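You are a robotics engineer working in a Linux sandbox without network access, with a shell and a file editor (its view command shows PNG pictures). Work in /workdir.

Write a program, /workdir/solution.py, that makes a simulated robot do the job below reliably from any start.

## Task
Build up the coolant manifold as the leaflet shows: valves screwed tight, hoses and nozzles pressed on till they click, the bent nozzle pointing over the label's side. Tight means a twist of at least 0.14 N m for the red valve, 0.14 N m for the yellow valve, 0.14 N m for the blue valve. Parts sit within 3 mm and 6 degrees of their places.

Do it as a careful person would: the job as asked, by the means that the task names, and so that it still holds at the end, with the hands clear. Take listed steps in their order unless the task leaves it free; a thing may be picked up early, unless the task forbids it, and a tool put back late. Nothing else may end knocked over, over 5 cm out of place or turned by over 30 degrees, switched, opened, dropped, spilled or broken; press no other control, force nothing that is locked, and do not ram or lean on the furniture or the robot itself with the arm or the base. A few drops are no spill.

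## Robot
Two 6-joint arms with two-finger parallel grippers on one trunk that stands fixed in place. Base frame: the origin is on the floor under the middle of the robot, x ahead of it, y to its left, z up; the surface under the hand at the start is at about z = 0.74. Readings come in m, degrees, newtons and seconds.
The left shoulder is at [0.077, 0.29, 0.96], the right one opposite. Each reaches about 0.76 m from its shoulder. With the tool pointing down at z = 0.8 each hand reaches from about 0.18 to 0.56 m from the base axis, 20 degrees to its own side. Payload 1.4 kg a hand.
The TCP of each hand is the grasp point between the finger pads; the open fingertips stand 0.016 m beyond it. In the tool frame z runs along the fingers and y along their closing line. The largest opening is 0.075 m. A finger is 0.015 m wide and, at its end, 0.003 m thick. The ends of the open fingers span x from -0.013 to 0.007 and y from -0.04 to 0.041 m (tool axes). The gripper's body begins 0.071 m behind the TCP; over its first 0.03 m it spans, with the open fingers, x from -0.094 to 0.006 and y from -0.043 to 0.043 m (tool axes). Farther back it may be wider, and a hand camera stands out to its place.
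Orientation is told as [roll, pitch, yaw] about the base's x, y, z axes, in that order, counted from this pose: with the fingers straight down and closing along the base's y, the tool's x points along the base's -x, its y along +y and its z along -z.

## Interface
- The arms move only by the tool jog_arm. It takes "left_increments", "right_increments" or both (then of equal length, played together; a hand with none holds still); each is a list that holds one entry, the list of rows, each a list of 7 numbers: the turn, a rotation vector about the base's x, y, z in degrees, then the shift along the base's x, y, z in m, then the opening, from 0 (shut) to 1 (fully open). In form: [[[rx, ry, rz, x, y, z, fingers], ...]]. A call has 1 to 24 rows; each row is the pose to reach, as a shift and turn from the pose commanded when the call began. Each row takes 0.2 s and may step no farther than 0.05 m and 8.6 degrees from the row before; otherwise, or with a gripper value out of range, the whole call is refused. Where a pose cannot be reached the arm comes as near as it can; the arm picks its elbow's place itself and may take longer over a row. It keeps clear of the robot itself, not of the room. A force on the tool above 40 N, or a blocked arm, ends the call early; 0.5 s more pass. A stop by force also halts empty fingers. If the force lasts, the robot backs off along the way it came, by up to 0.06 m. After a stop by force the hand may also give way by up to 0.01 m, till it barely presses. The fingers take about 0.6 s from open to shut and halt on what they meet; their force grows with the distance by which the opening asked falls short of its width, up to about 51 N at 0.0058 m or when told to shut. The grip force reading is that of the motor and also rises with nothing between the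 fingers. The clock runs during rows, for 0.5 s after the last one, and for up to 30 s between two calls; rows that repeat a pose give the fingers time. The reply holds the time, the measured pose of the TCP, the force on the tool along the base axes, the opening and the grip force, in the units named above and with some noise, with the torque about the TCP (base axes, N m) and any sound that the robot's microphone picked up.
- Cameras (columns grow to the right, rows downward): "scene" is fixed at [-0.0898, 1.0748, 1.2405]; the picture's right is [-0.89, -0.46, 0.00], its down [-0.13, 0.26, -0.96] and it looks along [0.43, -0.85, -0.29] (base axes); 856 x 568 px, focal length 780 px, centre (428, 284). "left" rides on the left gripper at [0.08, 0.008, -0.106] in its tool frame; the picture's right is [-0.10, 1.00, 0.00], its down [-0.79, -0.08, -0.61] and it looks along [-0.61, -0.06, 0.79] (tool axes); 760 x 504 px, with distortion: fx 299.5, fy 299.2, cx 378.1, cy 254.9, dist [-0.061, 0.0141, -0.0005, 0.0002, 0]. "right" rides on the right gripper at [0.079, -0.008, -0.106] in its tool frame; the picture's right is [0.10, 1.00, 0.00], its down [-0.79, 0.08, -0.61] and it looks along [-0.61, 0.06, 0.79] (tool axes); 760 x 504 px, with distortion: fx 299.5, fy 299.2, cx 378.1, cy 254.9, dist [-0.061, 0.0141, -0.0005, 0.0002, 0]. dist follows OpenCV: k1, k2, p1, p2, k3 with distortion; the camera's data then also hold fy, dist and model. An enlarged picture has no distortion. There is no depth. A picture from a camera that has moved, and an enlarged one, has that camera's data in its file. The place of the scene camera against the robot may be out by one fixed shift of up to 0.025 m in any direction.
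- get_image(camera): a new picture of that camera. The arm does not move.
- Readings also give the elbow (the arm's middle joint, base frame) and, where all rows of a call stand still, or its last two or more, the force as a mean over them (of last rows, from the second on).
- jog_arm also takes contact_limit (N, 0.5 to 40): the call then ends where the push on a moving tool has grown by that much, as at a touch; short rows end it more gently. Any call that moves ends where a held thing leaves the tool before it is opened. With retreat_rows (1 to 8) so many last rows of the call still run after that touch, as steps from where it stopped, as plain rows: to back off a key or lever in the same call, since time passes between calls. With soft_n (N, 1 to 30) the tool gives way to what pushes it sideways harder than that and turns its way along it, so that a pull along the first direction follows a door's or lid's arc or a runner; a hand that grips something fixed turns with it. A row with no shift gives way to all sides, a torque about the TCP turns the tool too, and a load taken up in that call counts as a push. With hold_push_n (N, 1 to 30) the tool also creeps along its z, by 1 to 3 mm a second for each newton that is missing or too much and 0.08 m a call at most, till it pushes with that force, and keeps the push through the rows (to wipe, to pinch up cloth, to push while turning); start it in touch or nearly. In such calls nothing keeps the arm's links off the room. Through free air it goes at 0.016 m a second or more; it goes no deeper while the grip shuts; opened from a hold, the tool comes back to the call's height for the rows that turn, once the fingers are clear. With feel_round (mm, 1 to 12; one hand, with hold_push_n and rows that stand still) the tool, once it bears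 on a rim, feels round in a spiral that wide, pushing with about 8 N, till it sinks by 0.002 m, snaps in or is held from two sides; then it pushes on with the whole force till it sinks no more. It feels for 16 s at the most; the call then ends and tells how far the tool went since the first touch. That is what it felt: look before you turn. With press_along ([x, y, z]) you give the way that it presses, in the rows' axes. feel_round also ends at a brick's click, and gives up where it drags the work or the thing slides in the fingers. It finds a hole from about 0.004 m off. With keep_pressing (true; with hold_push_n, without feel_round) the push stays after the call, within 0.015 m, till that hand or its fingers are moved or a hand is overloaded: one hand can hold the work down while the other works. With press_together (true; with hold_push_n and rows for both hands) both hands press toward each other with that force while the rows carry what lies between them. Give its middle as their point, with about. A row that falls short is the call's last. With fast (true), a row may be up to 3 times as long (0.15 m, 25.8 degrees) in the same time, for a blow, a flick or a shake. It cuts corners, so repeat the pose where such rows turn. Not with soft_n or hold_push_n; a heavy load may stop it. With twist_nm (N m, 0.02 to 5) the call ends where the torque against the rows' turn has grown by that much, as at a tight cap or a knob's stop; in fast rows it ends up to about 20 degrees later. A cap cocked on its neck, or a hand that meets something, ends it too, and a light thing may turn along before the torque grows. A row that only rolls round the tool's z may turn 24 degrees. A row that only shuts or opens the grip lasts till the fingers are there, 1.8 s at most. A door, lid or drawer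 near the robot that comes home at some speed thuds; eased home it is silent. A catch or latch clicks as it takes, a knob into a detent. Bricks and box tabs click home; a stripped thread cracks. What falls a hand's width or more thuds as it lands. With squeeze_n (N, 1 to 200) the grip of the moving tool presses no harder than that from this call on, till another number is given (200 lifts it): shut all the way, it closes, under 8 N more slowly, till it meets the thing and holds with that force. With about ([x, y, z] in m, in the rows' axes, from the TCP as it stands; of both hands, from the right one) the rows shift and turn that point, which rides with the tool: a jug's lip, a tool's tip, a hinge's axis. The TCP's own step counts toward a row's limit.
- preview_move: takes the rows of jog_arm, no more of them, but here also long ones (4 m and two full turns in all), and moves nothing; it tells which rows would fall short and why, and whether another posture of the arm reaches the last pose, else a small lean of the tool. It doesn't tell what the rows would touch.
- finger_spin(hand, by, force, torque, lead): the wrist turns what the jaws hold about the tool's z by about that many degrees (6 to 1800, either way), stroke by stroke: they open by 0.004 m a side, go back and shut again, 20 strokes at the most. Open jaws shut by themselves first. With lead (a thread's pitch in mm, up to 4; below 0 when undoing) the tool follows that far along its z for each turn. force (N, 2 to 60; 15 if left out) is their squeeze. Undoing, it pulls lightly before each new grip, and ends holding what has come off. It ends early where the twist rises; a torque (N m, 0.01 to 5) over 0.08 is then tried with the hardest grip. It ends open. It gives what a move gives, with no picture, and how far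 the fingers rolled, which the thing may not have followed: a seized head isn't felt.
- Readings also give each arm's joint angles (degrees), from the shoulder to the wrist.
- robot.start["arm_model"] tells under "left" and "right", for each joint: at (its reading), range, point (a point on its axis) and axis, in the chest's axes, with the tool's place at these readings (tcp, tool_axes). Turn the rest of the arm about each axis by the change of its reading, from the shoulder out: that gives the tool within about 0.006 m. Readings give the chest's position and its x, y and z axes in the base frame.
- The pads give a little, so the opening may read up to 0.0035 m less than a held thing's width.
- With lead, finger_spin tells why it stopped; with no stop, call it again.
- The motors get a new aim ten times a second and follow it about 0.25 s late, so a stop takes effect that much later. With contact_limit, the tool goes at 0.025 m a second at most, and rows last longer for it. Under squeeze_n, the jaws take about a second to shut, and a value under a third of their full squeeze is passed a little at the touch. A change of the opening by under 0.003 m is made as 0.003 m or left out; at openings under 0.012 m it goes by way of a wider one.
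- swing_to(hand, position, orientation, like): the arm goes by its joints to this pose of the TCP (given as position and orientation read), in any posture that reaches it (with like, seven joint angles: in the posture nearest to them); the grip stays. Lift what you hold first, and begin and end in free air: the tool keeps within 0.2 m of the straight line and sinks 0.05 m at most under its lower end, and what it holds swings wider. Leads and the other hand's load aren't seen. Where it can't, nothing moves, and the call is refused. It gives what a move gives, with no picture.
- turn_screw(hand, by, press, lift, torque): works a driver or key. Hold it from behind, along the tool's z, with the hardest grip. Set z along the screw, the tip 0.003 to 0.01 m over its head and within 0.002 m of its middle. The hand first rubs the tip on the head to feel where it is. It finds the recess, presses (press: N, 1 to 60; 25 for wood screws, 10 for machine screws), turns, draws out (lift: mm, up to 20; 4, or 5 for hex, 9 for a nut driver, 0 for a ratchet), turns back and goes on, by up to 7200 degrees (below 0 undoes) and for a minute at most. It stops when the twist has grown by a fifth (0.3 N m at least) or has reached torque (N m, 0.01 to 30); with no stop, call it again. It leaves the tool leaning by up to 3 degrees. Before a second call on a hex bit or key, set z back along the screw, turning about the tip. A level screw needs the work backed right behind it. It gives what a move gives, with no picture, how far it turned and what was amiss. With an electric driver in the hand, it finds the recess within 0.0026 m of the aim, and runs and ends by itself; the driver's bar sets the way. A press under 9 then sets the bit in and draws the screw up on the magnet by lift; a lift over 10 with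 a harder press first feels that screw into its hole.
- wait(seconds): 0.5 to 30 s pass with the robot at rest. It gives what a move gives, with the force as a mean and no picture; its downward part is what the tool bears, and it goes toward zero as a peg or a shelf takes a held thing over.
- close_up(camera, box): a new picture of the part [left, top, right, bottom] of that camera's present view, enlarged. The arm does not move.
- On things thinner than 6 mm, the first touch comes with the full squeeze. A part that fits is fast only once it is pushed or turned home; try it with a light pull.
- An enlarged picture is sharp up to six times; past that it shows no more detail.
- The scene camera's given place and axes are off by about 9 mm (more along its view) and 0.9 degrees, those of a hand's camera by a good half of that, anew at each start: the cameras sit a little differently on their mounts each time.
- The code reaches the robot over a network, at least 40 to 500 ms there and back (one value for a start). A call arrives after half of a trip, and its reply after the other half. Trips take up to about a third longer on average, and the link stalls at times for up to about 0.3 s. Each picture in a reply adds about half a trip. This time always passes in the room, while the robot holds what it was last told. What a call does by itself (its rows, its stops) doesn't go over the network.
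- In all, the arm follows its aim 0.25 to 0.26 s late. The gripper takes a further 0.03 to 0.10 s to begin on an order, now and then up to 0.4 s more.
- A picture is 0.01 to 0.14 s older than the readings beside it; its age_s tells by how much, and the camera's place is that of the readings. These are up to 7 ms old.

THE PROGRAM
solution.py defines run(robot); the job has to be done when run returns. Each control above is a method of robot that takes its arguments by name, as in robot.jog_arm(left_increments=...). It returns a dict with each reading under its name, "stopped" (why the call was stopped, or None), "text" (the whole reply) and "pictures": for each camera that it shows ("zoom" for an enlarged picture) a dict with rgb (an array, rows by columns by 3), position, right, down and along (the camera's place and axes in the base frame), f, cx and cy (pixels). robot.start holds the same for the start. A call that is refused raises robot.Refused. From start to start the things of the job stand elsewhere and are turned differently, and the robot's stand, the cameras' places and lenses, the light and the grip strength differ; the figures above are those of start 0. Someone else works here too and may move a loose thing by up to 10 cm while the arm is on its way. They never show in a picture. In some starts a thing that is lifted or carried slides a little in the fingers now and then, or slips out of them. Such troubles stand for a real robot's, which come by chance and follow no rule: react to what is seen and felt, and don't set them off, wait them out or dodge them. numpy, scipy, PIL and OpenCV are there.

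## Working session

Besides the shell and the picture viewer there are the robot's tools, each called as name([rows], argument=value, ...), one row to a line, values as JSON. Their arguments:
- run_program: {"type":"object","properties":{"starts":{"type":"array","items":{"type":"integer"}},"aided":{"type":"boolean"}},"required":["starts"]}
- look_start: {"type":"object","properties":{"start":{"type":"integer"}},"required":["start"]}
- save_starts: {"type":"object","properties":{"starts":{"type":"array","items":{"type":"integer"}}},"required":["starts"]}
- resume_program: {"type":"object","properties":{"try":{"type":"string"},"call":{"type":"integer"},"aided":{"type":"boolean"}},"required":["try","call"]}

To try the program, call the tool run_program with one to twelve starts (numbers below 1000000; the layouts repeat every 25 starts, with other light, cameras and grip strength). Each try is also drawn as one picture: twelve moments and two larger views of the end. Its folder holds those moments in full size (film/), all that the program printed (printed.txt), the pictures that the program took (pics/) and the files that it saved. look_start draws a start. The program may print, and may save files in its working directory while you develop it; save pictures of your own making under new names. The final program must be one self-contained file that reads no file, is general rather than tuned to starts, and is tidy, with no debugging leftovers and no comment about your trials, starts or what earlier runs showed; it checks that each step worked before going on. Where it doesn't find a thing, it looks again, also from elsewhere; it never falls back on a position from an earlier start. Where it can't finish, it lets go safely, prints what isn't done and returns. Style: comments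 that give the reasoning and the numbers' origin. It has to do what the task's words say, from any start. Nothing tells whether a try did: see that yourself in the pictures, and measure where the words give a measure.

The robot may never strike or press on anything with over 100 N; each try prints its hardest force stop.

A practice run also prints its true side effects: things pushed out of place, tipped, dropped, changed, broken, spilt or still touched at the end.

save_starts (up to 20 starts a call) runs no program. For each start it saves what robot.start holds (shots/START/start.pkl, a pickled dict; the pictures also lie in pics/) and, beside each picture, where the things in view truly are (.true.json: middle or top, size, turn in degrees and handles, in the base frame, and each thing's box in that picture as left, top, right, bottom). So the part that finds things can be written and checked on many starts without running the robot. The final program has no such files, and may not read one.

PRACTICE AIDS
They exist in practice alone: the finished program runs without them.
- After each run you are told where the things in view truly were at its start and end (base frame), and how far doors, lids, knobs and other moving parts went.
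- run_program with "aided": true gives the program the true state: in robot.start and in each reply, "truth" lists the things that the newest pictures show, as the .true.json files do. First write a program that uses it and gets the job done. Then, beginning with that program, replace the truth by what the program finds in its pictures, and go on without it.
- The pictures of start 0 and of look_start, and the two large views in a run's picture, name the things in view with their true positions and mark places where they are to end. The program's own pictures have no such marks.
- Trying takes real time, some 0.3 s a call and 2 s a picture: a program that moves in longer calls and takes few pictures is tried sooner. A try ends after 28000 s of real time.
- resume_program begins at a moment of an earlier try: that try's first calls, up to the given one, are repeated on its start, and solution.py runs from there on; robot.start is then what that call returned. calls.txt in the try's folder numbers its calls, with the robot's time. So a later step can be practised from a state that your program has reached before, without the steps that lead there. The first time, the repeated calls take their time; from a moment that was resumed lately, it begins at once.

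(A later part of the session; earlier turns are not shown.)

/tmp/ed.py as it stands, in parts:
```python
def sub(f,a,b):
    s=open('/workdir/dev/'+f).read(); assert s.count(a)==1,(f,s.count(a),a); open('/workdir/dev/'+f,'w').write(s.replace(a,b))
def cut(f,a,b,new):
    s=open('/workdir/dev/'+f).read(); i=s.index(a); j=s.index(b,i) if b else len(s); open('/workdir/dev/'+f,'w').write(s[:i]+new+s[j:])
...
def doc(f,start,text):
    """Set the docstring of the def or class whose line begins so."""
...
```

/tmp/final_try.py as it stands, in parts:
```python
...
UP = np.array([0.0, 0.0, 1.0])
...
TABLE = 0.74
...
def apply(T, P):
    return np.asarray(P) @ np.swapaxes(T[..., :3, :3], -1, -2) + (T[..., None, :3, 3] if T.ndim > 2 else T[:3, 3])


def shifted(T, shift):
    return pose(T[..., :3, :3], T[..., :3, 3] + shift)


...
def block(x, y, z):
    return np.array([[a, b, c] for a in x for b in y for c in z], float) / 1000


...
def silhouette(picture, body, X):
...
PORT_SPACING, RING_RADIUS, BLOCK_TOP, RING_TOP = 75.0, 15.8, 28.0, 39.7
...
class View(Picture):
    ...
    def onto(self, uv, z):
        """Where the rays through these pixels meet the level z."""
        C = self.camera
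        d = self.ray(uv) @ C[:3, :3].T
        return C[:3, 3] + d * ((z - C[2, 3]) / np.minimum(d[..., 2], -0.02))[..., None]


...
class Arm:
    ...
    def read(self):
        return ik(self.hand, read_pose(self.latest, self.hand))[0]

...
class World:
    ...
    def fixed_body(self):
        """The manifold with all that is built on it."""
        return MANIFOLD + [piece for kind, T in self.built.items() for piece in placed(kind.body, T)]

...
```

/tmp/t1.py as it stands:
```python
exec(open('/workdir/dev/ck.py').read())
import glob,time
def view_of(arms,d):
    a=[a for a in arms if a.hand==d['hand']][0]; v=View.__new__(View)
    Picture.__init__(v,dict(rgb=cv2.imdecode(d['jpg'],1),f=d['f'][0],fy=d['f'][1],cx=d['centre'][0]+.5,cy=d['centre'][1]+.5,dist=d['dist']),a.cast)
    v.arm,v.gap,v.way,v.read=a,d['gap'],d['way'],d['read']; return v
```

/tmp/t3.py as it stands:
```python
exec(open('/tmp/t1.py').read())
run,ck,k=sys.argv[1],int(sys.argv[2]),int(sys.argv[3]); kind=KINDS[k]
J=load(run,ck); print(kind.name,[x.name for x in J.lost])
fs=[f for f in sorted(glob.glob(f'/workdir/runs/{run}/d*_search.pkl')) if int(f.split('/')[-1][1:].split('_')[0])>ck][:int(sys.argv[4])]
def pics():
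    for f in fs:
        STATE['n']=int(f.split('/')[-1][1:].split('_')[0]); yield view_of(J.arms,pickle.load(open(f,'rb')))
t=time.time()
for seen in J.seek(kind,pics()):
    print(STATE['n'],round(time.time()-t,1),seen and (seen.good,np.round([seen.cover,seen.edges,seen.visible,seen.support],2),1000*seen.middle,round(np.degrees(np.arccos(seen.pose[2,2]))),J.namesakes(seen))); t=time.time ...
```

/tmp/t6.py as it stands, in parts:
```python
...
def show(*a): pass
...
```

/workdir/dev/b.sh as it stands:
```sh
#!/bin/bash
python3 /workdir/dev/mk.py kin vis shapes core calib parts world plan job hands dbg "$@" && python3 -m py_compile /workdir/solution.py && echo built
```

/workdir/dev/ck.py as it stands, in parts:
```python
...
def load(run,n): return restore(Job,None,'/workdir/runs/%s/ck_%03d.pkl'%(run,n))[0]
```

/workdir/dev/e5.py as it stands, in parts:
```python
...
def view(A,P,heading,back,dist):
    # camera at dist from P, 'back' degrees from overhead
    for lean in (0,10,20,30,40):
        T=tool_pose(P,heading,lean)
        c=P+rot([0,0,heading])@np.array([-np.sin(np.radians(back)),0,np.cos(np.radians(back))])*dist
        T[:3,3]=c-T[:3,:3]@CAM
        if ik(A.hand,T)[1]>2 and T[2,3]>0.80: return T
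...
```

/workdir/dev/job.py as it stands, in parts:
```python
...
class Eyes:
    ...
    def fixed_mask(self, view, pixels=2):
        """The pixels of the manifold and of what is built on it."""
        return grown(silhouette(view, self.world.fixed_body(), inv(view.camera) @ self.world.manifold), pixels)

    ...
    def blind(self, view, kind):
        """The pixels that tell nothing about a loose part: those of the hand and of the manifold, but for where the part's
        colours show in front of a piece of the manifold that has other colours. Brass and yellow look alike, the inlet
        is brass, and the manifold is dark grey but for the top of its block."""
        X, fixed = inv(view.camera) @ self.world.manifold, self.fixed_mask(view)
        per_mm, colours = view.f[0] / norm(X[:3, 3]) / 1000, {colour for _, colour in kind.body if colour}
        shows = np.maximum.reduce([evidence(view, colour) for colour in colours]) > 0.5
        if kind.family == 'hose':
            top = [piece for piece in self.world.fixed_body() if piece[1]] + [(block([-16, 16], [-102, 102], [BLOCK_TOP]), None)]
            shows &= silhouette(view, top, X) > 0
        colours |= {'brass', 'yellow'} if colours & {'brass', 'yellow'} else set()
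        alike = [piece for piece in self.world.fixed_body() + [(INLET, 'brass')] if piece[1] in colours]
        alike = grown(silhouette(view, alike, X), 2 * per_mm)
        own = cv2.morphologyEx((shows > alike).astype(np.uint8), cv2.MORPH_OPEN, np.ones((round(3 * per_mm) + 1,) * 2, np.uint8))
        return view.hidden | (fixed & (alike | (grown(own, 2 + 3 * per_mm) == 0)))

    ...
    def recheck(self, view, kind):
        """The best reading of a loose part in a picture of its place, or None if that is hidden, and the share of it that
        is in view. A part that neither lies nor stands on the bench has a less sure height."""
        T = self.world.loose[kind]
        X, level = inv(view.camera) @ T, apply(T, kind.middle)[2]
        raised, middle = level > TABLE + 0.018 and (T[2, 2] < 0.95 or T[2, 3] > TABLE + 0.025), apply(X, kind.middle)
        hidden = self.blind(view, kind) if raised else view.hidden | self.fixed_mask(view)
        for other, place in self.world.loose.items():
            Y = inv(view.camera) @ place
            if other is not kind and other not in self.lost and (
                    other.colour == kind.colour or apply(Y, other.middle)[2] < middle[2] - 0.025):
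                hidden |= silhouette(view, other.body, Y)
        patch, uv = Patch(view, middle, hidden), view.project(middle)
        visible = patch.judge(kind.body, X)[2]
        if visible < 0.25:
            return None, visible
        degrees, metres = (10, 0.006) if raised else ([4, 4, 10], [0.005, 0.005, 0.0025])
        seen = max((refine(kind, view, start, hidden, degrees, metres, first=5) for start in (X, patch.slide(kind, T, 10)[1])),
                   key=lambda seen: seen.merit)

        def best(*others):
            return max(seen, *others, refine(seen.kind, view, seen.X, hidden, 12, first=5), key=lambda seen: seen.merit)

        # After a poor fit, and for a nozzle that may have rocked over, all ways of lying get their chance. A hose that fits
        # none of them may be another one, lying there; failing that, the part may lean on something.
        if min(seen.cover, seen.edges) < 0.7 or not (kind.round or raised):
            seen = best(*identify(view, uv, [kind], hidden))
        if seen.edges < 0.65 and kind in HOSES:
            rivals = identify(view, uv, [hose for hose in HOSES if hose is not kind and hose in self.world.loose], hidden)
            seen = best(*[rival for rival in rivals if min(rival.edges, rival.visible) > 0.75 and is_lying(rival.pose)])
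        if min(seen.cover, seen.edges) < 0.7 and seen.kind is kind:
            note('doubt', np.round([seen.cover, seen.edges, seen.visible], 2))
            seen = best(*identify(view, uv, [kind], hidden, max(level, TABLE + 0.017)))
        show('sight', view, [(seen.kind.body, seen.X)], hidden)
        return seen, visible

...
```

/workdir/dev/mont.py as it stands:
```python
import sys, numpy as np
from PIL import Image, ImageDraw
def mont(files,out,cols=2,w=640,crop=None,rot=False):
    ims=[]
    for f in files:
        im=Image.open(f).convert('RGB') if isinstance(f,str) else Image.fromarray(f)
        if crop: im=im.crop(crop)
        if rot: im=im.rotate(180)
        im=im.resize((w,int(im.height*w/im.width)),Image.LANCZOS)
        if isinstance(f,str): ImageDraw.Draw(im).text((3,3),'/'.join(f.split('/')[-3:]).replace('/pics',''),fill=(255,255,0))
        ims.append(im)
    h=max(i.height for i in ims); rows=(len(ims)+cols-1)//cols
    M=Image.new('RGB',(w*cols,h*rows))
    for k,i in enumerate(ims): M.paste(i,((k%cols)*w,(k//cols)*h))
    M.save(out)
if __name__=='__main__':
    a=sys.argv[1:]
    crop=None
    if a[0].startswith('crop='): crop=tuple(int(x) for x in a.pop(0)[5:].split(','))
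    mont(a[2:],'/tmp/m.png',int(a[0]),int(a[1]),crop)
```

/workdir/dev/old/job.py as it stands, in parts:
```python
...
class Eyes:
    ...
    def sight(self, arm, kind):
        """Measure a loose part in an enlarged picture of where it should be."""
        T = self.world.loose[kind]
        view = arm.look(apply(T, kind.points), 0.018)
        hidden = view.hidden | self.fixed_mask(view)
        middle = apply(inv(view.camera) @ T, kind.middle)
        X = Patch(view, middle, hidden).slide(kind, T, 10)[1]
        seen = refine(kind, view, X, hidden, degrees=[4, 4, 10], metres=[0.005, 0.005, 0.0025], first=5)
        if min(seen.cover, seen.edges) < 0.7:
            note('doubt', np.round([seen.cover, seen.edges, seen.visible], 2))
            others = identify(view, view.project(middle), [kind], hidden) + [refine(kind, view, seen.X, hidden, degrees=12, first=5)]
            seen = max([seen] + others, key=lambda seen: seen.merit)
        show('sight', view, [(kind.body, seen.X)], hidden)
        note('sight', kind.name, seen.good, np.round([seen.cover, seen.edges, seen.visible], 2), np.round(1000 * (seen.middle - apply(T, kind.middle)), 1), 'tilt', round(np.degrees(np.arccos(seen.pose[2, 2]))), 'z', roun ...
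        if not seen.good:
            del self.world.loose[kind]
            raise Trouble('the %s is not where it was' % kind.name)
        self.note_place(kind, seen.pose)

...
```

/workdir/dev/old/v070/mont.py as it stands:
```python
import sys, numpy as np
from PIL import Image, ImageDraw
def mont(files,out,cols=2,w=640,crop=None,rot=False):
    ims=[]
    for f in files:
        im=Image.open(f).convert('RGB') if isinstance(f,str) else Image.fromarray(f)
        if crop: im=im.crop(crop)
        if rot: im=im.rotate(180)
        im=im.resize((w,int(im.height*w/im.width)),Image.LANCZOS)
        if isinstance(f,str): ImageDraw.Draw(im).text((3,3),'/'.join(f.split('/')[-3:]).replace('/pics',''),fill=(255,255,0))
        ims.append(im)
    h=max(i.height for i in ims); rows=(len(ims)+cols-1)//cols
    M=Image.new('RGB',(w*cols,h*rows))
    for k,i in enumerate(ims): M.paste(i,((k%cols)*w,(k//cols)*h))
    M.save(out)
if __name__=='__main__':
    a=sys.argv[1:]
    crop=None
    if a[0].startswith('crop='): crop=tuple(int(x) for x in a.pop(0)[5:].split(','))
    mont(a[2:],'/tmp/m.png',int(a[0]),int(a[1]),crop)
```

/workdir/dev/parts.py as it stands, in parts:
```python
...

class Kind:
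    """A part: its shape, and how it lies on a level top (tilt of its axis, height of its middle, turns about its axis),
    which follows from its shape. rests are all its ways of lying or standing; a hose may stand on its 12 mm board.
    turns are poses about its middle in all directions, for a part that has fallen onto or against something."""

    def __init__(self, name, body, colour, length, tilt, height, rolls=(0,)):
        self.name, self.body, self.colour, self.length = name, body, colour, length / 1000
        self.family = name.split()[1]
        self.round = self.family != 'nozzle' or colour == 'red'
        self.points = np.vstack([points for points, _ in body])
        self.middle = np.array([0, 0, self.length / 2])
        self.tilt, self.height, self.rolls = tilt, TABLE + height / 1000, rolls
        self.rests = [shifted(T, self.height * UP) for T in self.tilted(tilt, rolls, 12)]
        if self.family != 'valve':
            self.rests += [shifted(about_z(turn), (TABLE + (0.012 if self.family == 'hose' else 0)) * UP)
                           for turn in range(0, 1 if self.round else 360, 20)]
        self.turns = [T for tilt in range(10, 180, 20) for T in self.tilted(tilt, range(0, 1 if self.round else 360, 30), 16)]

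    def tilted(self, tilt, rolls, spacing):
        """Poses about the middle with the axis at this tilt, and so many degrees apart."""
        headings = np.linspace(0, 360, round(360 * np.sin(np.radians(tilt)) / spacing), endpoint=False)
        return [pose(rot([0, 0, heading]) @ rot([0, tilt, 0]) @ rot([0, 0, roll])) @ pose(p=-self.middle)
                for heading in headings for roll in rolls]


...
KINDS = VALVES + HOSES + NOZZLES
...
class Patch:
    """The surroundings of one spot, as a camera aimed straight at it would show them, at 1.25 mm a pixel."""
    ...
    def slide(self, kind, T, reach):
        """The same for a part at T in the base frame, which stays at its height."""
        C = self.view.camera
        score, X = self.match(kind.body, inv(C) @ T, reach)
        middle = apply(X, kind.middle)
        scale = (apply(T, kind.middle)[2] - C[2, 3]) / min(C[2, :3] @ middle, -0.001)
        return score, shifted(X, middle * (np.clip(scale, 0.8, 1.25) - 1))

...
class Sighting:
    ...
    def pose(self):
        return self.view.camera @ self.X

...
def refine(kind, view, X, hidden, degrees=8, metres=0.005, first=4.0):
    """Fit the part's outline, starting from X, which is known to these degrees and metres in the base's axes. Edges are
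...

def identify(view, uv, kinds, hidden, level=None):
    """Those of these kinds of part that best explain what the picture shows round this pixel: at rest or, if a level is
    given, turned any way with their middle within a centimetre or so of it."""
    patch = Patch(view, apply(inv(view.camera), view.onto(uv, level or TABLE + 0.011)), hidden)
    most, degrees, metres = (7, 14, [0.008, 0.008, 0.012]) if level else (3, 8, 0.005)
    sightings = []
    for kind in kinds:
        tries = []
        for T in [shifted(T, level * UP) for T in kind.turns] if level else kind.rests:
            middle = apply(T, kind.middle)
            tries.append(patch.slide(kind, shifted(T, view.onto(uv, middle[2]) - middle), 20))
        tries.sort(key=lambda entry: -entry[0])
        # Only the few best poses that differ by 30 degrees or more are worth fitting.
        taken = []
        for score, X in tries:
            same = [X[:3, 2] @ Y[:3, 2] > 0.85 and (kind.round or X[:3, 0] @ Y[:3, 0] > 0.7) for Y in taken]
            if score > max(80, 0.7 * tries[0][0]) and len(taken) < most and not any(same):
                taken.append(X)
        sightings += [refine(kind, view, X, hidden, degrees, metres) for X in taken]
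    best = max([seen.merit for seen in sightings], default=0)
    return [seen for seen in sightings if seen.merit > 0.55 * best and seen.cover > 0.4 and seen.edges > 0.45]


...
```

```bash
cd /workdir/dev; python3 /tmp/t6.py '07[0-2]_*' > /tmp/t6_before.txt 2>&1 & cd /workdir/dev; sleep 5; cat > /tmp/e.py <<'EOF'
exec(open('/tmp/ed.py').read())
sub('parts.py','''    turns are poses about its middle in all directions, for a part that has fallen onto or against something."""''',
'''    turns are poses in all directions, down on the bench, for a part that has fallen onto or against something."""''')
sub('parts.py','''        self.turns = [T for tilt in range(10, 180, 20) for T in self.tilted(tilt, range(0, 1 if self.round else 360, 30), 16)]
''','''        self.turns = [shifted(T, (TABLE - apply(T, self.points)[:, 2].min()) * UP) for tilt in range(10, 180, 20)
                      for T in self.tilted(tilt, range(0, 1 if self.round else 360, 30), 16)]
''')
sub('parts.py','''        for T in [shifted(T, level * UP) for T in kind.turns] if level else kind.rests:
            middle = apply(T, kind.middle)
            tries.append(patch.slide(kind, shifted(T, view.onto(uv, middle[2]) - middle), 20))
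''','''        for T in kind.turns if level else kind.rests:
            middle = apply(T, kind.middle)
            tries.append(patch.slide(kind, shifted(T, view.onto(uv, max(middle[2], level)) - middle), 20))
''')
sub('parts.py','def identify(view, uv, kinds, hidden, level=None):','def identify(view, uv, kinds, hidden, level=0.0):')
doc('parts.py','def identify','Those of these kinds of part that best explain what the picture shows round this pixel: at rest or, if a level is given, turned any way with their middle at about that level, or as low as the bench lets it.')
sub('job.py','''        hidden = self.blind(view, kind) if raised else view.hidden | self.fixed_mask(view)
        for other, place in self.world.loose.items():
            Y = inv(view.camera) @ place
            if other is not kind and other not in self.lost and (
                    other.colour == kind.colour or apply(Y, other.middle)[2] < middle[2] - 0.025):
                hidden |= silhouette(view, other.body, Y)
''','''        hidden = view.hidden
        for other, place in self.world.loose.items():
            Y = inv(view.camera) @ place
            if other is not kind and other not in self.lost and (
                    other.colour == kind.colour or apply(Y, other.middle)[2] < middle[2] - 0.025):
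                hidden |= silhouette(view, other.body, Y)
        blind = hidden | self.blind(view, kind)
        hidden = blind if raised else hidden | self.fixed_mask(view)
''')
sub('job.py','seen = best(*identify(view, uv, [kind], hidden, max(level, TABLE + 0.017)))','seen = best(*identify(view, uv, [kind], blind, max(level, TABLE + 0.017)))')
sub('job.py','''        seen = max((refine(kind, view, start, hidden, degrees, metres, first=5) for start in (X, patch.slide(kind, T, 10)[1])),
                   key=lambda seen: seen.merit)
''','''        starts = X, patch.slide(kind, T, 10)[1]
        seen = max((refine(kind, view, start, hidden, degrees, metres, 5) for start in starts), key=lambda seen: seen.merit)
''')
sub('job.py','''            top = [piece for piece in self.world.fixed_body() if piece[1]] + [(block([-16, 16], [-102, 102], [BLOCK_TOP]), None)]
            shows &= silhouette(view, top, X) > 0
''','''            top = block([-16, 16], [-102, 102], [BLOCK_TOP]), None
            shows &= silhouette(view, [top] + [piece for piece in self.world.fixed_body() if piece[1]], X) > 0
''')
sub('job.py','''        own = cv2.morphologyEx((shows > alike).astype(np.uint8), cv2.MORPH_OPEN, np.ones((round(3 * per_mm) + 1,) * 2, np.uint8))
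''','''        speck = np.ones((round(3 * per_mm) + 1,) * 2, np.uint8)
        own = cv2.morphologyEx((shows > alike).astype(np.uint8), cv2.MORPH_OPEN, speck)
''')
EOF
python3 /tmp/e.py; wait; cat ck.py | head -20; ./b.sh y2; python3 /tmp/t6.py '07[0-2]_*' > /tmp/t6_after.txt 2>&1; wc -l /tmp/t6_*.txt; diff /tmp/t6_before.txt /tmp/t6_after.txt | cut -c1-250
```

```text
"""Load the present build and a checkpoint, for planning offline."""
import os,sys
os.chdir('/tmp')
exec(compile(open('/workdir/solution.py').read(),'solution.py','exec'))
def load(run,n): return restore(Job,None,'/workdir/runs/%s/ck_%03d.pkl'%(run,n))[0]
built
  108 /tmp/t6_after.txt
  108 /tmp/t6_before.txt
  216 total
26c26
< 070_start808 465 long hose False [-0.54  0.14  0.88] (False, array([-0.5 ,  0.2 ,  0.88]))  (array([545.86,  60.15, 797.43]), array([ 0.01, -0.03,  1.  ])) []
---
> 070_start808 465 long hose False [-0.54  0.14  0.88] (False, array([0.86, 0.5 , 0.99]))  (array([540.41,  45.13, 796.82]), array([ 0.16,  0.15, -0.98])) []
35c35
< 070_start808 598 long hose False [0.95 0.49 0.98] (True, array([0.91, 0.8 , 0.85]))  (array([ 557.95, -126.62,  763.06]), array([-0.02,  0.02, -1.  ])) []
---
> 070_start808 598 long hose False [0.95 0.49 0.98] (True, array([0.87, 0.96, 0.88]))  (array([ 558.24, -127.26,  782.08]), array([ 0.02, -0.  ,  1.  ])) []
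74c74
< 072_start812 444 long hose True [0.89 0.81 0.71] (True, array([0.9 , 0.79, 0.7 ]))  (array([495.75, -58.76, 771.94]), array([-0.78, -0.03,  0.63])) []
---
> 072_start812 444 long hose True [0.89 0.81 0.71] (False, array([0.5 , 0.47, 0.88]))  (array([492.96, -57.1 , 775.61]), array([ 0.8 ,  0.09, -0.59])) []
105c105
< 072_start823 445 long hose True [0.93 0.56 0.59] (False, array([0.94, 0.55, 0.59]))  (array([507.4 , 220.62, 757.26]), array([-0.41,  0.17,  0.9 ])) []
---
> 072_start823 445 long hose True [0.93 0.56 0.59] (False, array([0.75, 0.46, 0.39]))  (array([494.66, 229.63, 776.17]), array([ 0.59, -0.5 , -0.64])) []
107,108c107,108
< 072_start823 460 long hose True [0.94 0.63 0.72] (True, array([0.87, 0.64, 0.79]))  (array([508.05, 225.94, 762.09]), array([-0.13, -0.44,  0.89])) []
< 072_start823 468 long hose True [0.83 0.7  0.69] (False, array([0.85, 0.55, 0.83]))  (array([511.15, 225.72, 749.39]), array([-0.07, -0.46,  0.89])) []
---
> 072_start823 460 long hose True [0.94 0.63 0.72] (False, array([0.67, 0.54, 0.62]))  (array([497.98, 223.57, 786.88]), array([-0.42,  0.23,  0.88])) []
> 072_start823 468 long hose True [0.83 0.7  0.69] (True, array([0.69, 0.57, 0.64]))  (array([497.43, 221.47, 791.18]), array([-0.43,  0.19,  0.88])) []
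```

```bash
cd /workdir/dev; cat > /tmp/e.py <<'EOF'
exec(open('/tmp/ed.py').read())
sub('parts.py','''        self.turns = [shifted(T, (TABLE - apply(T, self.points)[:, 2].min()) * UP) for tilt in range(10, 180, 20)
                      for T in self.tilted(tilt, range(0, 1 if self.round else 360, 30), 16)]
''','''        self.turns = [shifted(T, (TABLE - 0.005 - apply(T, self.points)[:, 2].min()) * UP) for tilt in range(0, 180, 20)
                      for T in self.tilted(max(tilt, 3), range(0, 1 if self.round else 360, 30), 16)]
''')
EOF
cat > /tmp/t10.py <<'EOF'
exec(open('/tmp/t1.py').read())
def note(*a): print(*a)
k=0
for run,ck,n,ki in (('072_start823',441,445,3),('072_start823',458,460,3),('072_start823',464,468,3),('072_start812',None,444,3)):
    if ck is None: ck=max(c for c in (int(f[-7:-4]) for f in glob.glob(f'/workdir/runs/{run}/ck_*.pkl')) if c<n)
    J=load(run,ck); kind=KINDS[ki]
    view=view_of(J.arms,pickle.load(open(f'/workdir/runs/{run}/d{n:03d}_sight.pkl','rb')))
    STATE['n']=n; s,vis=J.recheck(view,kind)
    print(n,s.good,np.round([s.cover,s.edges,s.visible,s.merit],2),1000*s.middle,s.pose[:3,2])
    STATE['n']=n; show('b',view,[(kind.body,s.X)],J.blind(view,kind))
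    if '823' in run:
        T=pose(p=[0.4955,0.2185,TABLE]); h=J.blind(view,kind); X=inv(view.camera)@T
        p=Patch(view,apply(X,kind.middle),h); X=p.slide(kind,T,20)[1]
        s=refine(kind,view,X,h,8,0.005); print('  upright',s.good,np.round([s.cover,s.edges,s.visible,s.merit],2),1000*s.middle,s.pose[:3,2]); show('u',view,[(kind.body,s.X)],h)
EOF
python3 /tmp/t10.py; cd /workdir/dev; python3 mont.py 3 600 /tmp/v445_b.jpg /tmp/v460_b.jpg /tmp/v468_b.jpg /tmp/v445_u.jpg /tmp/v460_u.jpg /tmp/v468_u.jpg /tmp/v444_b.jpg
```

```text
doubt [-0.14  0.12  0.61]
445 False [  0.75   0.46   0.39 250.06] [494.66 229.63 776.17] [ 0.59 -0.5  -0.64]
  upright True [  0.78   0.67   0.82 266.95] [495.3  217.83 788.81] [-0.06  0.04  1.  ]
doubt [0.04 0.29 0.56]
460 False [  0.67   0.54   0.62 259.81] [497.98 223.57 786.88] [-0.42  0.23  0.88]
  upright False [  0.85   0.52   0.81 250.78] [496.33 218.63 787.46] [-0.08 -0.01  1.  ]
doubt [0.86 0.53 0.34]
468 True [  0.69   0.57   0.64 315.73] [497.43 221.47 791.18] [-0.43  0.19  0.88]
  upright False [  0.84   0.54   0.81 242.22] [496.41 218.9  786.87] [-0.03 -0.02  1.  ]
doubt [0.76 0.64 0.26]
444 False [  0.5    0.47   0.88 279.67] [492.96 -57.1  775.61] [ 0.8   0.09 -0.59]
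```

View /tmp/m.png

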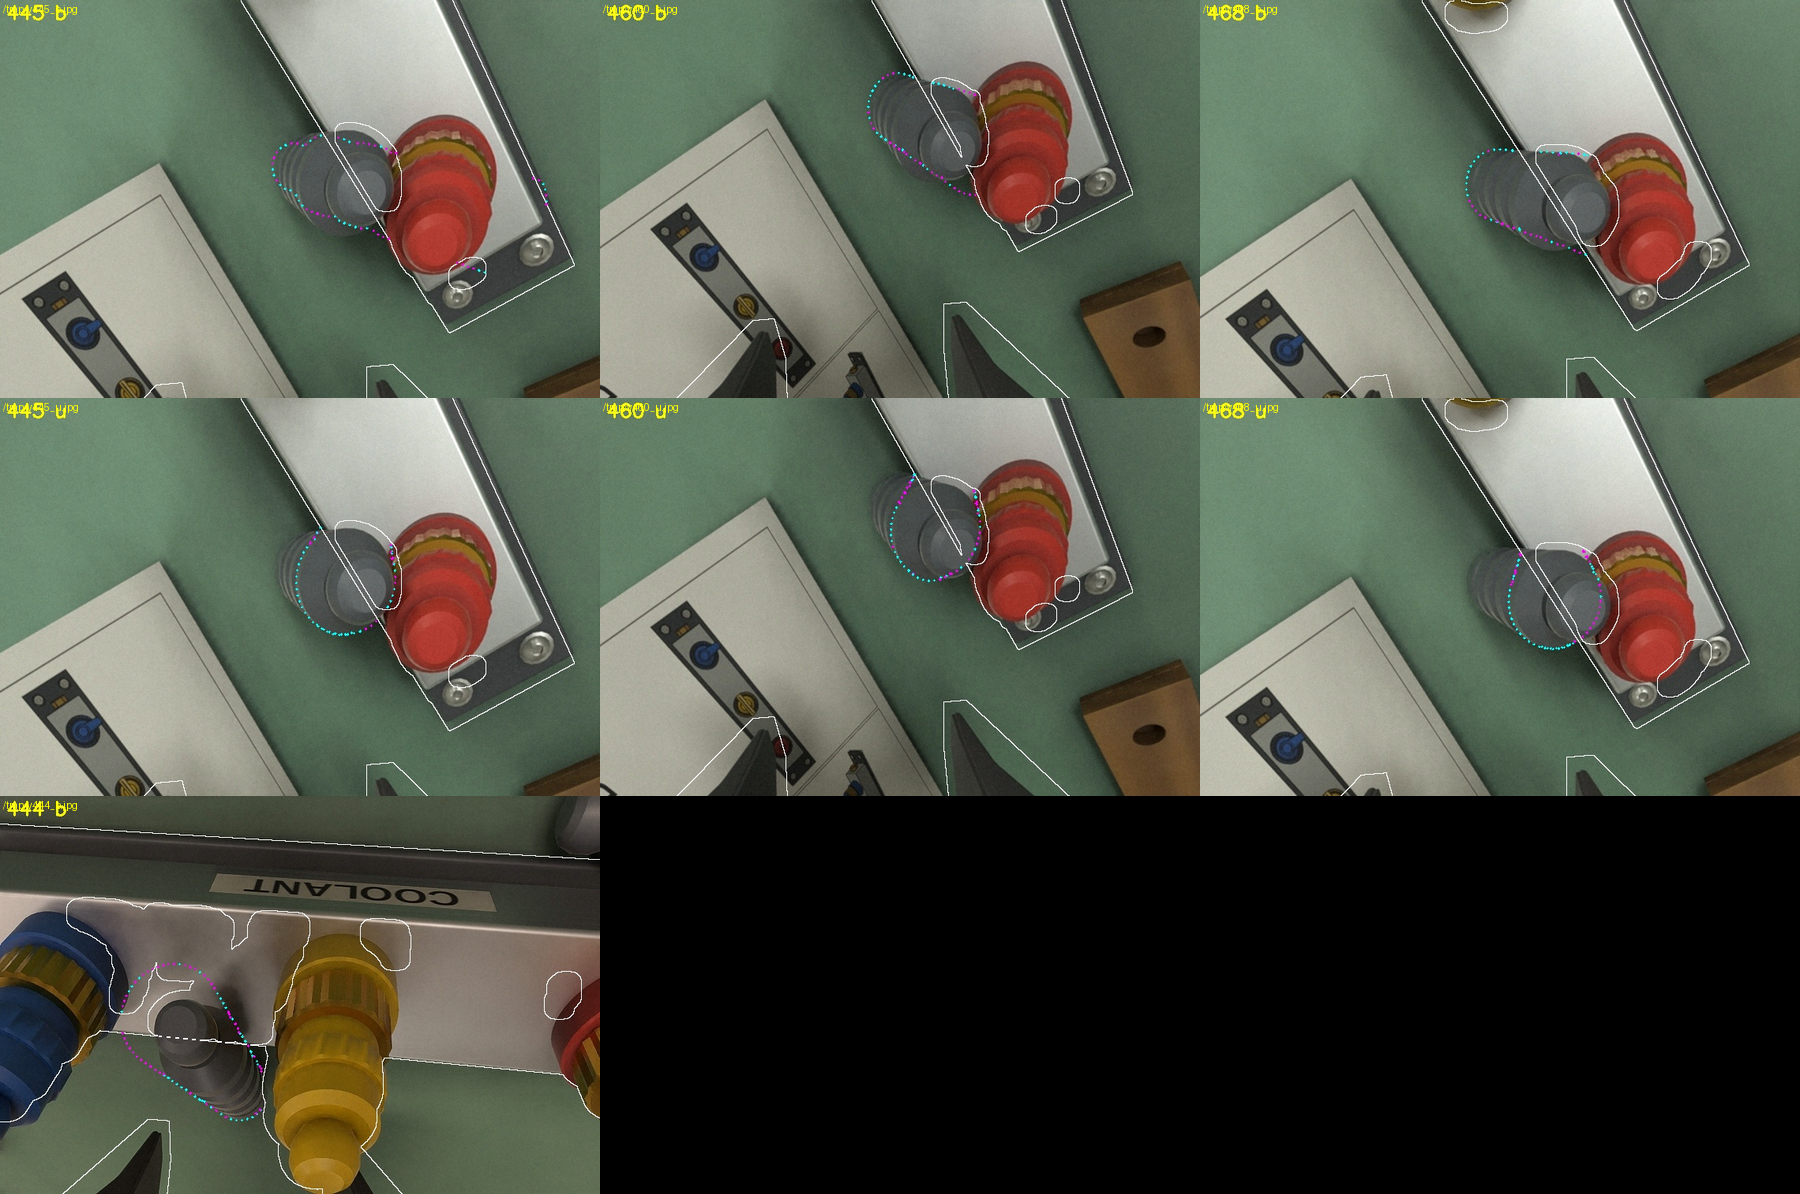

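```bash
cd /workdir/dev; python3 /tmp/e.py; cat > /tmp/e.py <<'EOF'
exec(open('/tmp/ed.py').read())
sub('job.py','''        hidden = view.hidden
        for other, place''','''        hidden = self.blind(view, kind) if raised else view.hidden | self.fixed_mask(view)
        for other, place''')
sub('job.py','''        blind = hidden | self.blind(view, kind)
        hidden = blind if raised else hidden | self.fixed_mask(view)
''','')
sub('job.py','seen = best(*identify(view, uv, [kind], blind, max','seen = best(*identify(view, uv, [kind], hidden, max')
EOF
python3 /tmp/e.py; ./b.sh y2; python3 /tmp/t6.py '07[0-2]_*' > /tmp/t6_after.txt 2>&1; diff /tmp/t6_before.txt /tmp/t6_after.txt | cut -c1-250;  python3 /tmp/t3.py 072_start823 434 3 14
```

```text
built
26c26
< 070_start808 465 long hose False [-0.54  0.14  0.88] (False, array([-0.5 ,  0.2 ,  0.88]))  (array([545.86,  60.15, 797.43]), array([ 0.01, -0.03,  1.  ])) []
---
> 070_start808 465 long hose False [-0.54  0.14  0.88] (False, array([0.91, 0.45, 0.83]))  (array([565.87,  42.26, 798.21]), array([ 0.08, -0.18,  0.98])) []
31c31
< 070_start808 538 long hose False [0.54 0.37 0.9 ] (True, array([0.9 , 0.55, 0.9 ]))  (array([567.33, -86.03, 752.49]), array([ 0.25,  0.97, -0.07])) []
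---
> 070_start808 538 long hose False [0.54 0.37 0.9 ] (True, array([0.8 , 0.95, 0.81]))  (array([ 556.81, -128.61,  783.01]), array([ 0.01, -0.01,  1.  ])) []
34,35c34,35
< 070_start808 594 long hose True [0.92 0.55 1.  ] (True, array([0.82, 0.97, 0.85]))  (array([ 556.64, -127.25,  783.02]), array([ 0.01, -0.01,  1.  ])) []
< 070_start808 598 long hose False [0.95 0.49 0.98] (True, array([0.91, 0.8 , 0.85]))  (array([ 557.95, -126.62,  763.06]), array([-0.02,  0.02, -1.  ])) []
---
> 070_start808 594 long hose True [0.92 0.55 1.  ] (True, array([0.81, 0.97, 0.85]))  (array([ 556.63, -127.31,  782.98]), array([ 0.01, -0.01,  1.  ])) []
> 070_start808 598 long hose False [0.95 0.49 0.98] (True, array([0.82, 0.94, 0.88]))  (array([ 558.25, -127.23,  782.02]), array([0.02, 0.  , 1.  ])) []
38c38
< 070_start837 361 short hose True [0.56 0.81 0.72] (False, array([0.54, 0.74, 0.72]))  (array([432.26,  47.81, 752.95]), array([ 0.03, -1.  , -0.05])) []
---
> 070_start837 361 short hose True [0.56 0.81 0.72] (True, array([0.58, 0.74, 0.71]))  (array([431.55,  47.63, 754.72]), array([ 0.05, -0.99, -0.12])) []
74c74
< 072_start812 444 long hose True [0.89 0.81 0.71] (True, array([0.9 , 0.79, 0.7 ]))  (array([495.75, -58.76, 771.94]), array([-0.78, -0.03,  0.63])) []
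---
> 072_start812 444 long hose True [0.89 0.81 0.71] (False, array([0.67, 0.49, 0.51]))  (array([516.1 , -53.41, 758.09]), array([-0.69, -0.71,  0.15])) []
105c105
< 072_start823 445 long hose True [0.93 0.56 0.59] (False, array([0.94, 0.55, 0.59]))  (array([507.4 , 220.62, 757.26]), array([-0.41,  0.17,  0.9 ])) []
---
> 072_start823 445 long hose True [0.93 0.56 0.59] (True, array([0.88, 0.66, 0.72]))  (array([505.47, 216.15, 779.13]), array([-0.31,  0.06,  0.95])) []
107,108c107,108
< 072_start823 460 long hose True [0.94 0.63 0.72] (True, array([0.87, 0.64, 0.79]))  (array([508.05, 225.94, 762.09]), array([-0.13, -0.44,  0.89])) []
< 072_start823 468 long hose True [0.83 0.7  0.69] (False, array([0.85, 0.55, 0.83]))  (array([511.15, 225.72, 749.39]), array([-0.07, -0.46,  0.89])) []
---
> 072_start823 460 long hose True [0.94 0.63 0.72] (True, array([0.83, 0.81, 0.7 ]))  (array([503.  , 217.47, 786.7 ]), array([-0.32,  0.08,  0.94])) []
> 072_start823 468 long hose True [0.83 0.7  0.69] (True, array([0.8 , 0.8 , 0.58]))  (array([503.26, 216.96, 787.11]), array([-0.32,  0.08,  0.94])) []
long hose ['long hose']
441 6.8 (np.True_, array([  0.89,   0.75,   0.63, 209.06]), array([525.95, 233.57, 750.63]), 91, [])
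452 8.9 (np.True_, array([  0.85,   0.76,   0.6 , 312.66]), array([523.32, 231.64, 750.79]), 90, [])
454 6.6 (np.True_, array([  0.85,   0.76,   0.6 , 374.85]), array([523.32, 231.64, 750.79]), 90, [])
458 4.8 (np.True_, array([  0.85,   0.76,   0.6 , 333.42]), array([523.32, 231.64, 750.79]), 90, [])
462 4.9 (np.True_, array([  0.85,   0.76,   0.6 , 300.34]), array([523.32, 231.64, 750.79]), 90, [])
464 6.9 (np.True_, array([  0.81,   0.77,   0.63, 353.69]), array([521.57, 228.05, 751.12]), 90, [])
```

```bash
cd /workdir/dev; cat > /tmp/e.py <<'EOF'
exec(open('/tmp/ed.py').read())
sub('parts.py','''for tilt in range(0, 180, 20)
                      for T in self.tilted(max(tilt, 3), range''','''for tilt in range(5, 180, 15)
                      for T in self.tilted(tilt, range''')
doc('parts.py','class Kind','''A part: its shape, and how it lies on a level top (tilt of its axis, height of its middle, turns about its axis), which follows from its shape. rests are all its ways of lying or standing; a hose may stand on its 12 mm board. turns are poses in all directions, for a part that has fallen onto or against something; they reach 5 mm under the bench, which is the error of a far-stretched arm.''')
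EOF
python3 /tmp/e.py; ./b.sh y2; cp /tmp/t6_after.txt /tmp/t6_before.txt; (python3 /tmp/t6.py '07[0-2]_*' > /tmp/t6_after.txt 2>&1 &  python3 /tmp/t4.py '070_*' '068_*' > /tmp/t4_a.txt 2>&1 & python3 /tmp/t4.py '072_start80*' '072_start814' > /tmp/t4_b.txt 2>&1 & wait) ; diff /tmp/t6_before.txt /tmp/t6_after.txt | grep "^>" | cut -c1-250; cat /tmp/t4_a.txt /tmp/t4_b.txt | cut -c1-170
```

```text
built
> 070_start808 538 long hose False [0.54 0.37 0.9 ] (True, array([0.9 , 0.55, 0.9 ]))  (array([567.33, -86.03, 752.49]), array([ 0.25,  0.97, -0.07])) []
> 070_start808 594 long hose True [0.92 0.55 1.  ] (True, array([0.81, 0.97, 0.86]))  (array([ 556.63, -127.3 ,  783.04]), array([ 0.01, -0.01,  1.  ])) []
> 070_start808 598 long hose False [0.95 0.49 0.98] (True, array([0.85, 0.83, 0.86]))  (array([ 558.24, -127.8 ,  781.6 ]), array([0.02, 0.03, 1.  ])) []
> 070_start837 361 short hose True [0.56 0.81 0.72] (False, array([0.54, 0.74, 0.72]))  (array([432.26,  47.81, 752.95]), array([ 0.03, -1.  , -0.05])) []
> 072_start812 444 long hose True [0.89 0.81 0.71] (True, array([0.86, 0.88, 0.68]))  (array([492.51, -57.72, 775.36]), array([-0.78, -0.02,  0.63])) []
068_start809 350 short hose 2 2 3s (array([ 0.86, -0.33, -0.92]), 186) 
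068_start812 265 blue valve 2 2 2s (array([0.09, 0.1 , 0.02]), 360) 
068_start812 572 fan nozzle 2 2 4s None [ 529.36 -269.08  749.37]
068_start814 571 bent nozzle 2 2 8s (array([-1.32, -3.9 , -0.85]), 288) 
068_start819 346 short hose 2 2 5s (array([-0.09, -0.58,  0.53]), 308) 
068_start823 470 jet nozzle 2 2 1s (array([-0.19, -0.37, -0.04]), 198) 
068_start823 503 jet nozzle 2 2 2s (array([-0.28,  0.16,  0.07]), 202) 
068_start823 517 jet nozzle 2 2 2s (array([-0.26, -0.23,  0.08]), 219) 
070_start804 349 short hose 2 2 3s (array([ 0.46,  0.51, -0.78]), 372) 
070_start805 344 blue valve 2 2 3s (array([ 0.12, -0.03, -0.31]), 227) 
070_start805 502 short hose 2 2 4s (array([-0.02,  0.03,  0.02]), 423) 
070_start808 104 red valve 2 2 3s (array([-0.07,  0.03,  0.22]), 378) 
070_start808 405 long hose 9 7 18s (array([105.27, 301.26,  32.7 ]), 554) [ 449.03 -428.4   751.29]
070_start808 447 long hose 2 2 5s None [ 548.46 -115.59  794.59]
070_start808 456 long hose 2 2 5s None [ 542.88 -123.9   798.31]
070_start808 462 long hose 2 2 4s None [528.61  70.92 797.91]
070_start808 473 long hose 2 2 5s (array([ 27.93, 129.34, -45.99]), 142) [ 538.22 -114.24  797.09]
070_start808 585 long hose 2 2 5s (array([-0.57,  0.18,  0.49]), 145) 
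070_start808 610 long hose 5 2 4s (array([ 44.54,  26.61, -67.33]), 197) [485.87  45.27 865.86]
070_start848 528 jet nozzle 2 2 0s (array([ 0.01,  0.03, -0.09]), 244) 
072_start801 64 red valve 2 2 1s (array([-0.27,  0.06,  0.3 ]), 272) 
072_start801 182 yellow valve 2 2 2s (array([-0.19, -0.1 ,  0.21]), 283) 
072_start801 212 yellow valve 2 2 4s (array([-0.03,  0.05,  0.18]), 506) 
072_start801 311 blue valve 7 7 5s (array([-0.15, -0.06,  0.55]), 383) 
072_start801 327 blue valve 2 2 3s (array([ 0.52, -1.2 , -1.27]), 466) 
072_start801 434 long hose 2 2 7s (array([-0.02, -0.02,  0.1 ]), 576) 
072_start801 456 long hose 2 2 6s (array([ 0.03, -0.01, -0.05]), 685) 
072_start801 528 short hose 2 2 6s (array([ 0.2 , -0.03,  0.22]), 282) 
072_start801 576 medium hose 2 2 6s (array([ 0.06, -0.06, -0.04]), 415) 
072_start801 655 jet nozzle 2 2 1s (array([-0.04,  0.07,  0.03]), 244) 
072_start801 716 fan nozzle 2 2 3s (array([ 0.04, -0.03,  0.07]), 352) 
072_start801 748 fan nozzle 3 3 3s (array([ 0.06, -0.13, -0.52]), 370) 
072_start801 829 bent nozzle 2 2 6s (array([-0.56, -1.9 , -0.11]), 329) 
072_start801 871 bent nozzle 2 2 3s (array([-0.49,  0.41,  0.73]), 303) 
072_start808 106 red valve 2 2 2s (array([-1.86, -1.59,  0.22]), 261) 
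072_start808 242 yellow valve 2 2 1s (array([-0.08,  0.05,  0.09]), 289) 
072_start808 261 yellow valve 2 2 2s (array([-0.34,  0.06, -0.05]), 298) 
072_start808 291 yellow valve 2 2 2s (array([-0.09, -0.01,  0.39]), 457) 
072_start808 326 yellow valve 2 2 2s (array([-0.17, -0.28,  0.13]), 457) 
072_start808 363 yellow valve 2 2 2s (array([-0.03, -0.07,  0.14]), 432) 
072_start808 478 blue valve 2 2 2s (array([-0.05, -0.01,  0.12]), 267) 
072_start808 584 long hose 2 2 4s (array([-0.01, -0.02, -0.01]), 431) 
072_start808 616 long hose 2 2 2s (array([-0.  , -0.07,  0.08]), 299) 
072_start808 684 short hose 2 2 2s (array([0.73, 0.24, 0.51]), 222) 
072_start808 770 medium hose 2 2 2s (array([-0.29,  0.  ,  0.47]), 383) 
072_start808 823 medium hose 7 7 5s (array([  6.73,  12.87, -10.84]), 100) [466.2  -84.92 779.94]
072_start808 831 jet nozzle 2 2 1s (array([ 0.02,  0.01, -0.1 ]), 351) 
072_start814 103 red valve 2 2 2s (array([ 0.56,  1.89, -0.39]), 341) 
072_start814 224 yellow valve 2 2 2s (array([ 0.2 ,  0.05, -0.16]), 377) 
072_start814 329 blue valve 2 2 1s (array([ 0.  , -0.14,  0.14]), 318) 
072_start814 430 long hose 2 2 3s (array([-0.59, -0.2 ,  0.62]), 260) 
072_start814 464 long hose 2 2 3s (array([ 0.04, -0.04, -0.06]), 290) 
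072_start814 539 short hose 2 2 4s (array([-0.13, -0.03, -0.12]), 244) 
072_start814 583 medium hose 2 2 3s (array([-0.02, -0.05,  0.  ]), 544) 
072_start814 676 jet nozzle 2 2 1s (array([-0.17,  0.  ,  0.07]), 172) 
072_start814 775 fan nozzle 2 2 5s (array([-0.17,  0.28, -0.02]), 458) 
072_start814 834 bent nozzle 2 2 5s (array([-0.08,  0.16,  0.1 ]), 329) 
072_start814 869 bent nozzle 2 2 3s (array([-0.06, -0.02, -0.03]), 170) 
072_start814 909 bent nozzle 2 2 3s (array([-0.06,  0.06, -0.03]), 228) 
```

```bash
cd /workdir/dev; sed -i 's/for tilt in range(5, 180, 15)$/\\/' parts.py; cat > /tmp/e.py <<'EOF'
exec(open('/tmp/ed.py').read())
cut('parts.py','        self.turns = [','    def tilted','''        turns = [T for tilt in (2, *range(20, 180, 15)) for T in self.tilted(tilt, range(0, 1 if self.round else 360, 30), 16)]
        self.turns = [shifted(T, (TABLE - 0.005 - apply(T, self.points)[:, 2].min()) * UP) for T in turns]

''')
sub('parts.py','''        turns = [T for tilt in (2, *range(20, 180, 15)) for T in self.tilted(tilt, range(0, 1 if self.round else 360, 30), 16)]
''','''        any_roll = range(0, 1 if self.round else 360, 30)
        turns = [T for tilt in (2, *range(20, 180, 15)) for T in self.tilted(tilt, any_roll, 16)]
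''')
EOF
python3 /tmp/e.py; sed -n 6,32p parts.py; ./b.sh y2; cat dry.py; grep -h -B3 "held thing left" ../runs/0[5-7]*/out.txt | grep -c "held thing"
```

```text
class Kind:
    """A part: its shape, and how it lies on a level top (tilt of its axis, height of its middle, turns about its axis),
    which follows from its shape. rests are all its ways of lying or standing; a hose may stand on its 12 mm board. turns
    are poses in all directions, for a part that has fallen onto or against something; they reach 5 mm under the bench,
    which is the error of a far-stretched arm."""

    def __init__(self, name, body, colour, length, tilt, height, rolls=(0,)):
        self.name, self.body, self.colour, self.length = name, body, colour, length / 1000
        self.family = name.split()[1]
        self.round = self.family != 'nozzle' or colour == 'red'
        self.points = np.vstack([points for points, _ in body])
        self.middle = np.array([0, 0, self.length / 2])
        self.tilt, self.height, self.rolls = tilt, TABLE + height / 1000, rolls
        self.rests = [shifted(T, self.height * UP) for T in self.tilted(tilt, rolls, 12)]
        if self.family != 'valve':
            self.rests += [shifted(about_z(turn), (TABLE + (0.012 if self.family == 'hose' else 0)) * UP)
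                           for turn in range(0, 1 if self.round else 360, 20)]
        any_roll = range(0, 1 if self.round else 360, 30)
        turns = [T for tilt in (2, *range(20, 180, 15)) for T in self.tilted(tilt, any_roll, 16)]
        self.turns = [shifted(T, (TABLE - 0.005 - apply(T, self.points)[:, 2].min()) * UP) for T in turns]

    def tilted(self, tilt, rolls, spacing):
        """Poses about the middle with the axis at this tilt, and so many degrees apart."""
        headings = np.linspace(0, 360, round(360 * np.sin(np.radians(tilt)) / spacing), endpoint=False)
        return [pose(rot([0, 0, heading]) @ rot([0, tilt, 0]) @ rot([0, 0, roll])) @ pose(p=-self.middle)
                for heading in headings for roll in rolls]

built
"""Kinematic dry run of the whole job from the saved surveys: vision is replaced by the believed poses."""
import sys,pickle,time,traceback; sys.path.insert(0,'/workdir/dev')
import job,hands,core,plan
from hands import *
job.Job=job.Eyes
VERB='-v' in sys.argv
LOG=[]
class Dry:
    class Refused(Exception): pass
    def __init__(s,J): s.J=J; s.t=0; s.calls=0; s.worst=(1,''); s.cmd={}; s.events=[]
    def reply(s,**k):
        s.calls+=1; return dict(stopped=None,heard='',text='',time=s.t,**k)
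    def swing_to(s,hand,position,orientation,like):
        s.cmd[hand]=pose(Rotation.from_euler('xyz',orientation,degrees=True).as_matrix()@DOWN,position); s.t+=1; return s.reply()
    def jog_arm(s,**kw):
        hand=[h for h in SIDE if h+'_increments' in kw][0]; arm=[a for a in s.J.arms if a.hand==hand][0]
        rows=np.array(kw[hand+'_increments'][0]); assert 1<=len(rows)<=24, len(rows)
        prev=np.zeros(7)
        for x in rows:
            assert np.linalg.norm(x[3:6]-prev[3:6])<=0.05 and np.linalg.norm(rotvec(rot(x[:3])@rot(prev[:3]).T))<=8.6; assert 0<=x[6]<=1; prev=x
        s.t+=0.2*len(rows)+1.0
        T0=s.cmd[hand]; P=pose(rot(rows[:,:3])@T0[:3,:3],T0[:3,3]+rows[:,3:6]); s.cmd[hand]=P[-1]
        fn=[f.name for f in traceback.extract_stack() if f.filename.endswith(('hands.py','job.py'))]
        r={}; heard=''
        read=arm.read; reads=[]
        if 'press' in fn: heard='snap'; reads=[read]
        else:
            for q in ik(hand,P)[0]:
                middle,band=arm.friction(read); read=np.clip(read,q-middle-band,q-middle+band); reads.append(read)
        T=fk(hand,reads[-1])[0]
        r[hand+'_position']=list(T[:3,3]); r[hand+'_orientation']=list(Rotation.from_matrix(T[:3,:3]@DOWN).as_euler('xyz',degrees=True))
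        gap=r[hand+'_finger_gap']=max(x[6]*0.075,0.021)
        r[hand+'_force']=[0,0,0]; w=s.J.world
        tight=any((T_-seat_of(k))[2,3]<0.0005 for k,T_ in w.placed.items())
        r[hand+'_torque']=[0,0,0.4 if tight else 0.05]
        tools=arm.fk(true_joints(np.array(reads),arm.way,arm.errors))
        near=[k for k,T_ in list(w.loose.items())+[(k,w.manifold@T_) for k,T_ in {**w.placed,**w.built}.items()] if fn[-1] not in('travel','park') and np.linalg.norm(apply(T_,k.middle)-tools[:,:3,3],axis=1).min()<0.035 and (k is s.kind or k in column_of(s.kind))]
        room=w.clearance(arm,tools,hand_balls(gap),near,floor=False).min()
        if room<0.002: s.events.append('%s/%s %.0f'%(s.kind.name,'.'.join(fn[-2:]),1000*room))
        out=s.reply(**r); out['heard']=heard; return out
def getJ(s):
    J=pickle.load(open(f'/tmp/J{s}.pkl','rb'))
    J.world.loose={[k for k in KINDS if k.name==kk.name][0]:T for kk,T in J.world.loose.items()}
    J.__class__=hands.Job; J.world.placed={}; J.world.blocked=[]; J.lost=set(); J.missed=dict.fromkeys(KINDS,0); J.vain=dict.fromkeys(KINDS,0); J.fast=set(); J.laid=dict.fromkeys(KINDS,0); J.last_seen={k:apply(T,k.middle) for k,T in J.world.loose.items()}
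    D=Dry(J); J.latest={}; D.kind=KINDS[0]
    for a in J.arms:
        a.both=J.arms; a.anchored=True; a.robot,a.latest,a.load,a.hold,a.clicked=D,J.latest,None,None,False
        q=PARK*[SIDE[a.hand],1,1,1,1,1]; T=fk(a.hand,q)[0]; a.command=q; D.cmd[a.hand]=T; a.opening=1.0
        J.latest.update({a.hand+'_joint angles':[0]*7,a.hand+'_position':list(T[:3,3]),a.hand+'_orientation':list(Rotation.from_matrix(T[:3,:3]@DOWN).as_euler('xyz',degrees=True)),a.hand+'_finger_gap':0.075,a.hand+'_force':[0,0,0],'stopped':None,'time':0})
    return J,D
def note(*a):
    LOG.append(a)
    if VERB and not str(a[0]).startswith('  '): print('[%d %.0f]'%(D.calls,D.t),*a)
core.lag=lambda *a:None
for m in (job,hands,core): m.note=note; m.show=m.peek=lambda *a:None; m.checkpoint=lambda *a,**k:None; m.STATE=dict(n=0); m.print=lambda *a:None
def look(s,*a,**k): s.robot.t+=0.4; s.robot.calls+=1
Arm.look=look
def sight(s,arm,kind): arm.look(); return True
Eyes.sight=sight
Eyes.feel=lambda s,*a,**k:None
def aim(s,arm,M,apart=True): arm.look(); return M
Eyes.aim=aim
def gauge(s,arm,kind,M): arm.look(); return M
Eyes.gauge=gauge
def search(s,kind): raise Trouble('search '+kind.name)
Eyes.search=search
_pick=Hands.pick
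def pick(s,kind,*a): D.kind=kind; return _pick(s,kind,*a)
Hands.pick=pick
_adv=hands.Job.advance
def adv(s,kind,*a): D.kind=kind; return _adv(s,kind,*a)
hands.Job.advance=adv
if __name__=='__main__':
  np.set_printoptions(precision=2,suppress=True,linewidth=200)
  for s in [int(a) for a in sys.argv[1:] if a[0]!='-']:
    J,D=getJ(s); LOG.clear(); t0=time.time(); res='ok'
    try: J.build(); J.wind_up()
    except Trouble as e: res=str(e)
    except Exception: res=' | '.join(traceback.format_exc().splitlines()[-4:])
    c=lambda w:sum(a[0]==w for a in LOG)
    print('L%d'%s,res,'cpu %.0f sim %.0f calls %d'%(time.time()-t0,D.t,D.calls),'lays',c('lay'),'above',c('above'),'early',[a[1] for a in LOG if a[0]=='early'],'risky',['%s %.0f s%d'%(a[1],a[4],a[8]) for a in LOG if a[0]=='pick' and abs(a[8])>15],
          'trouble',sorted({str(a[1]) for a in LOG if a[0]=='TROUBLE'}),'touch',sorted(set(D.events))[:8],flush=True)
46
```

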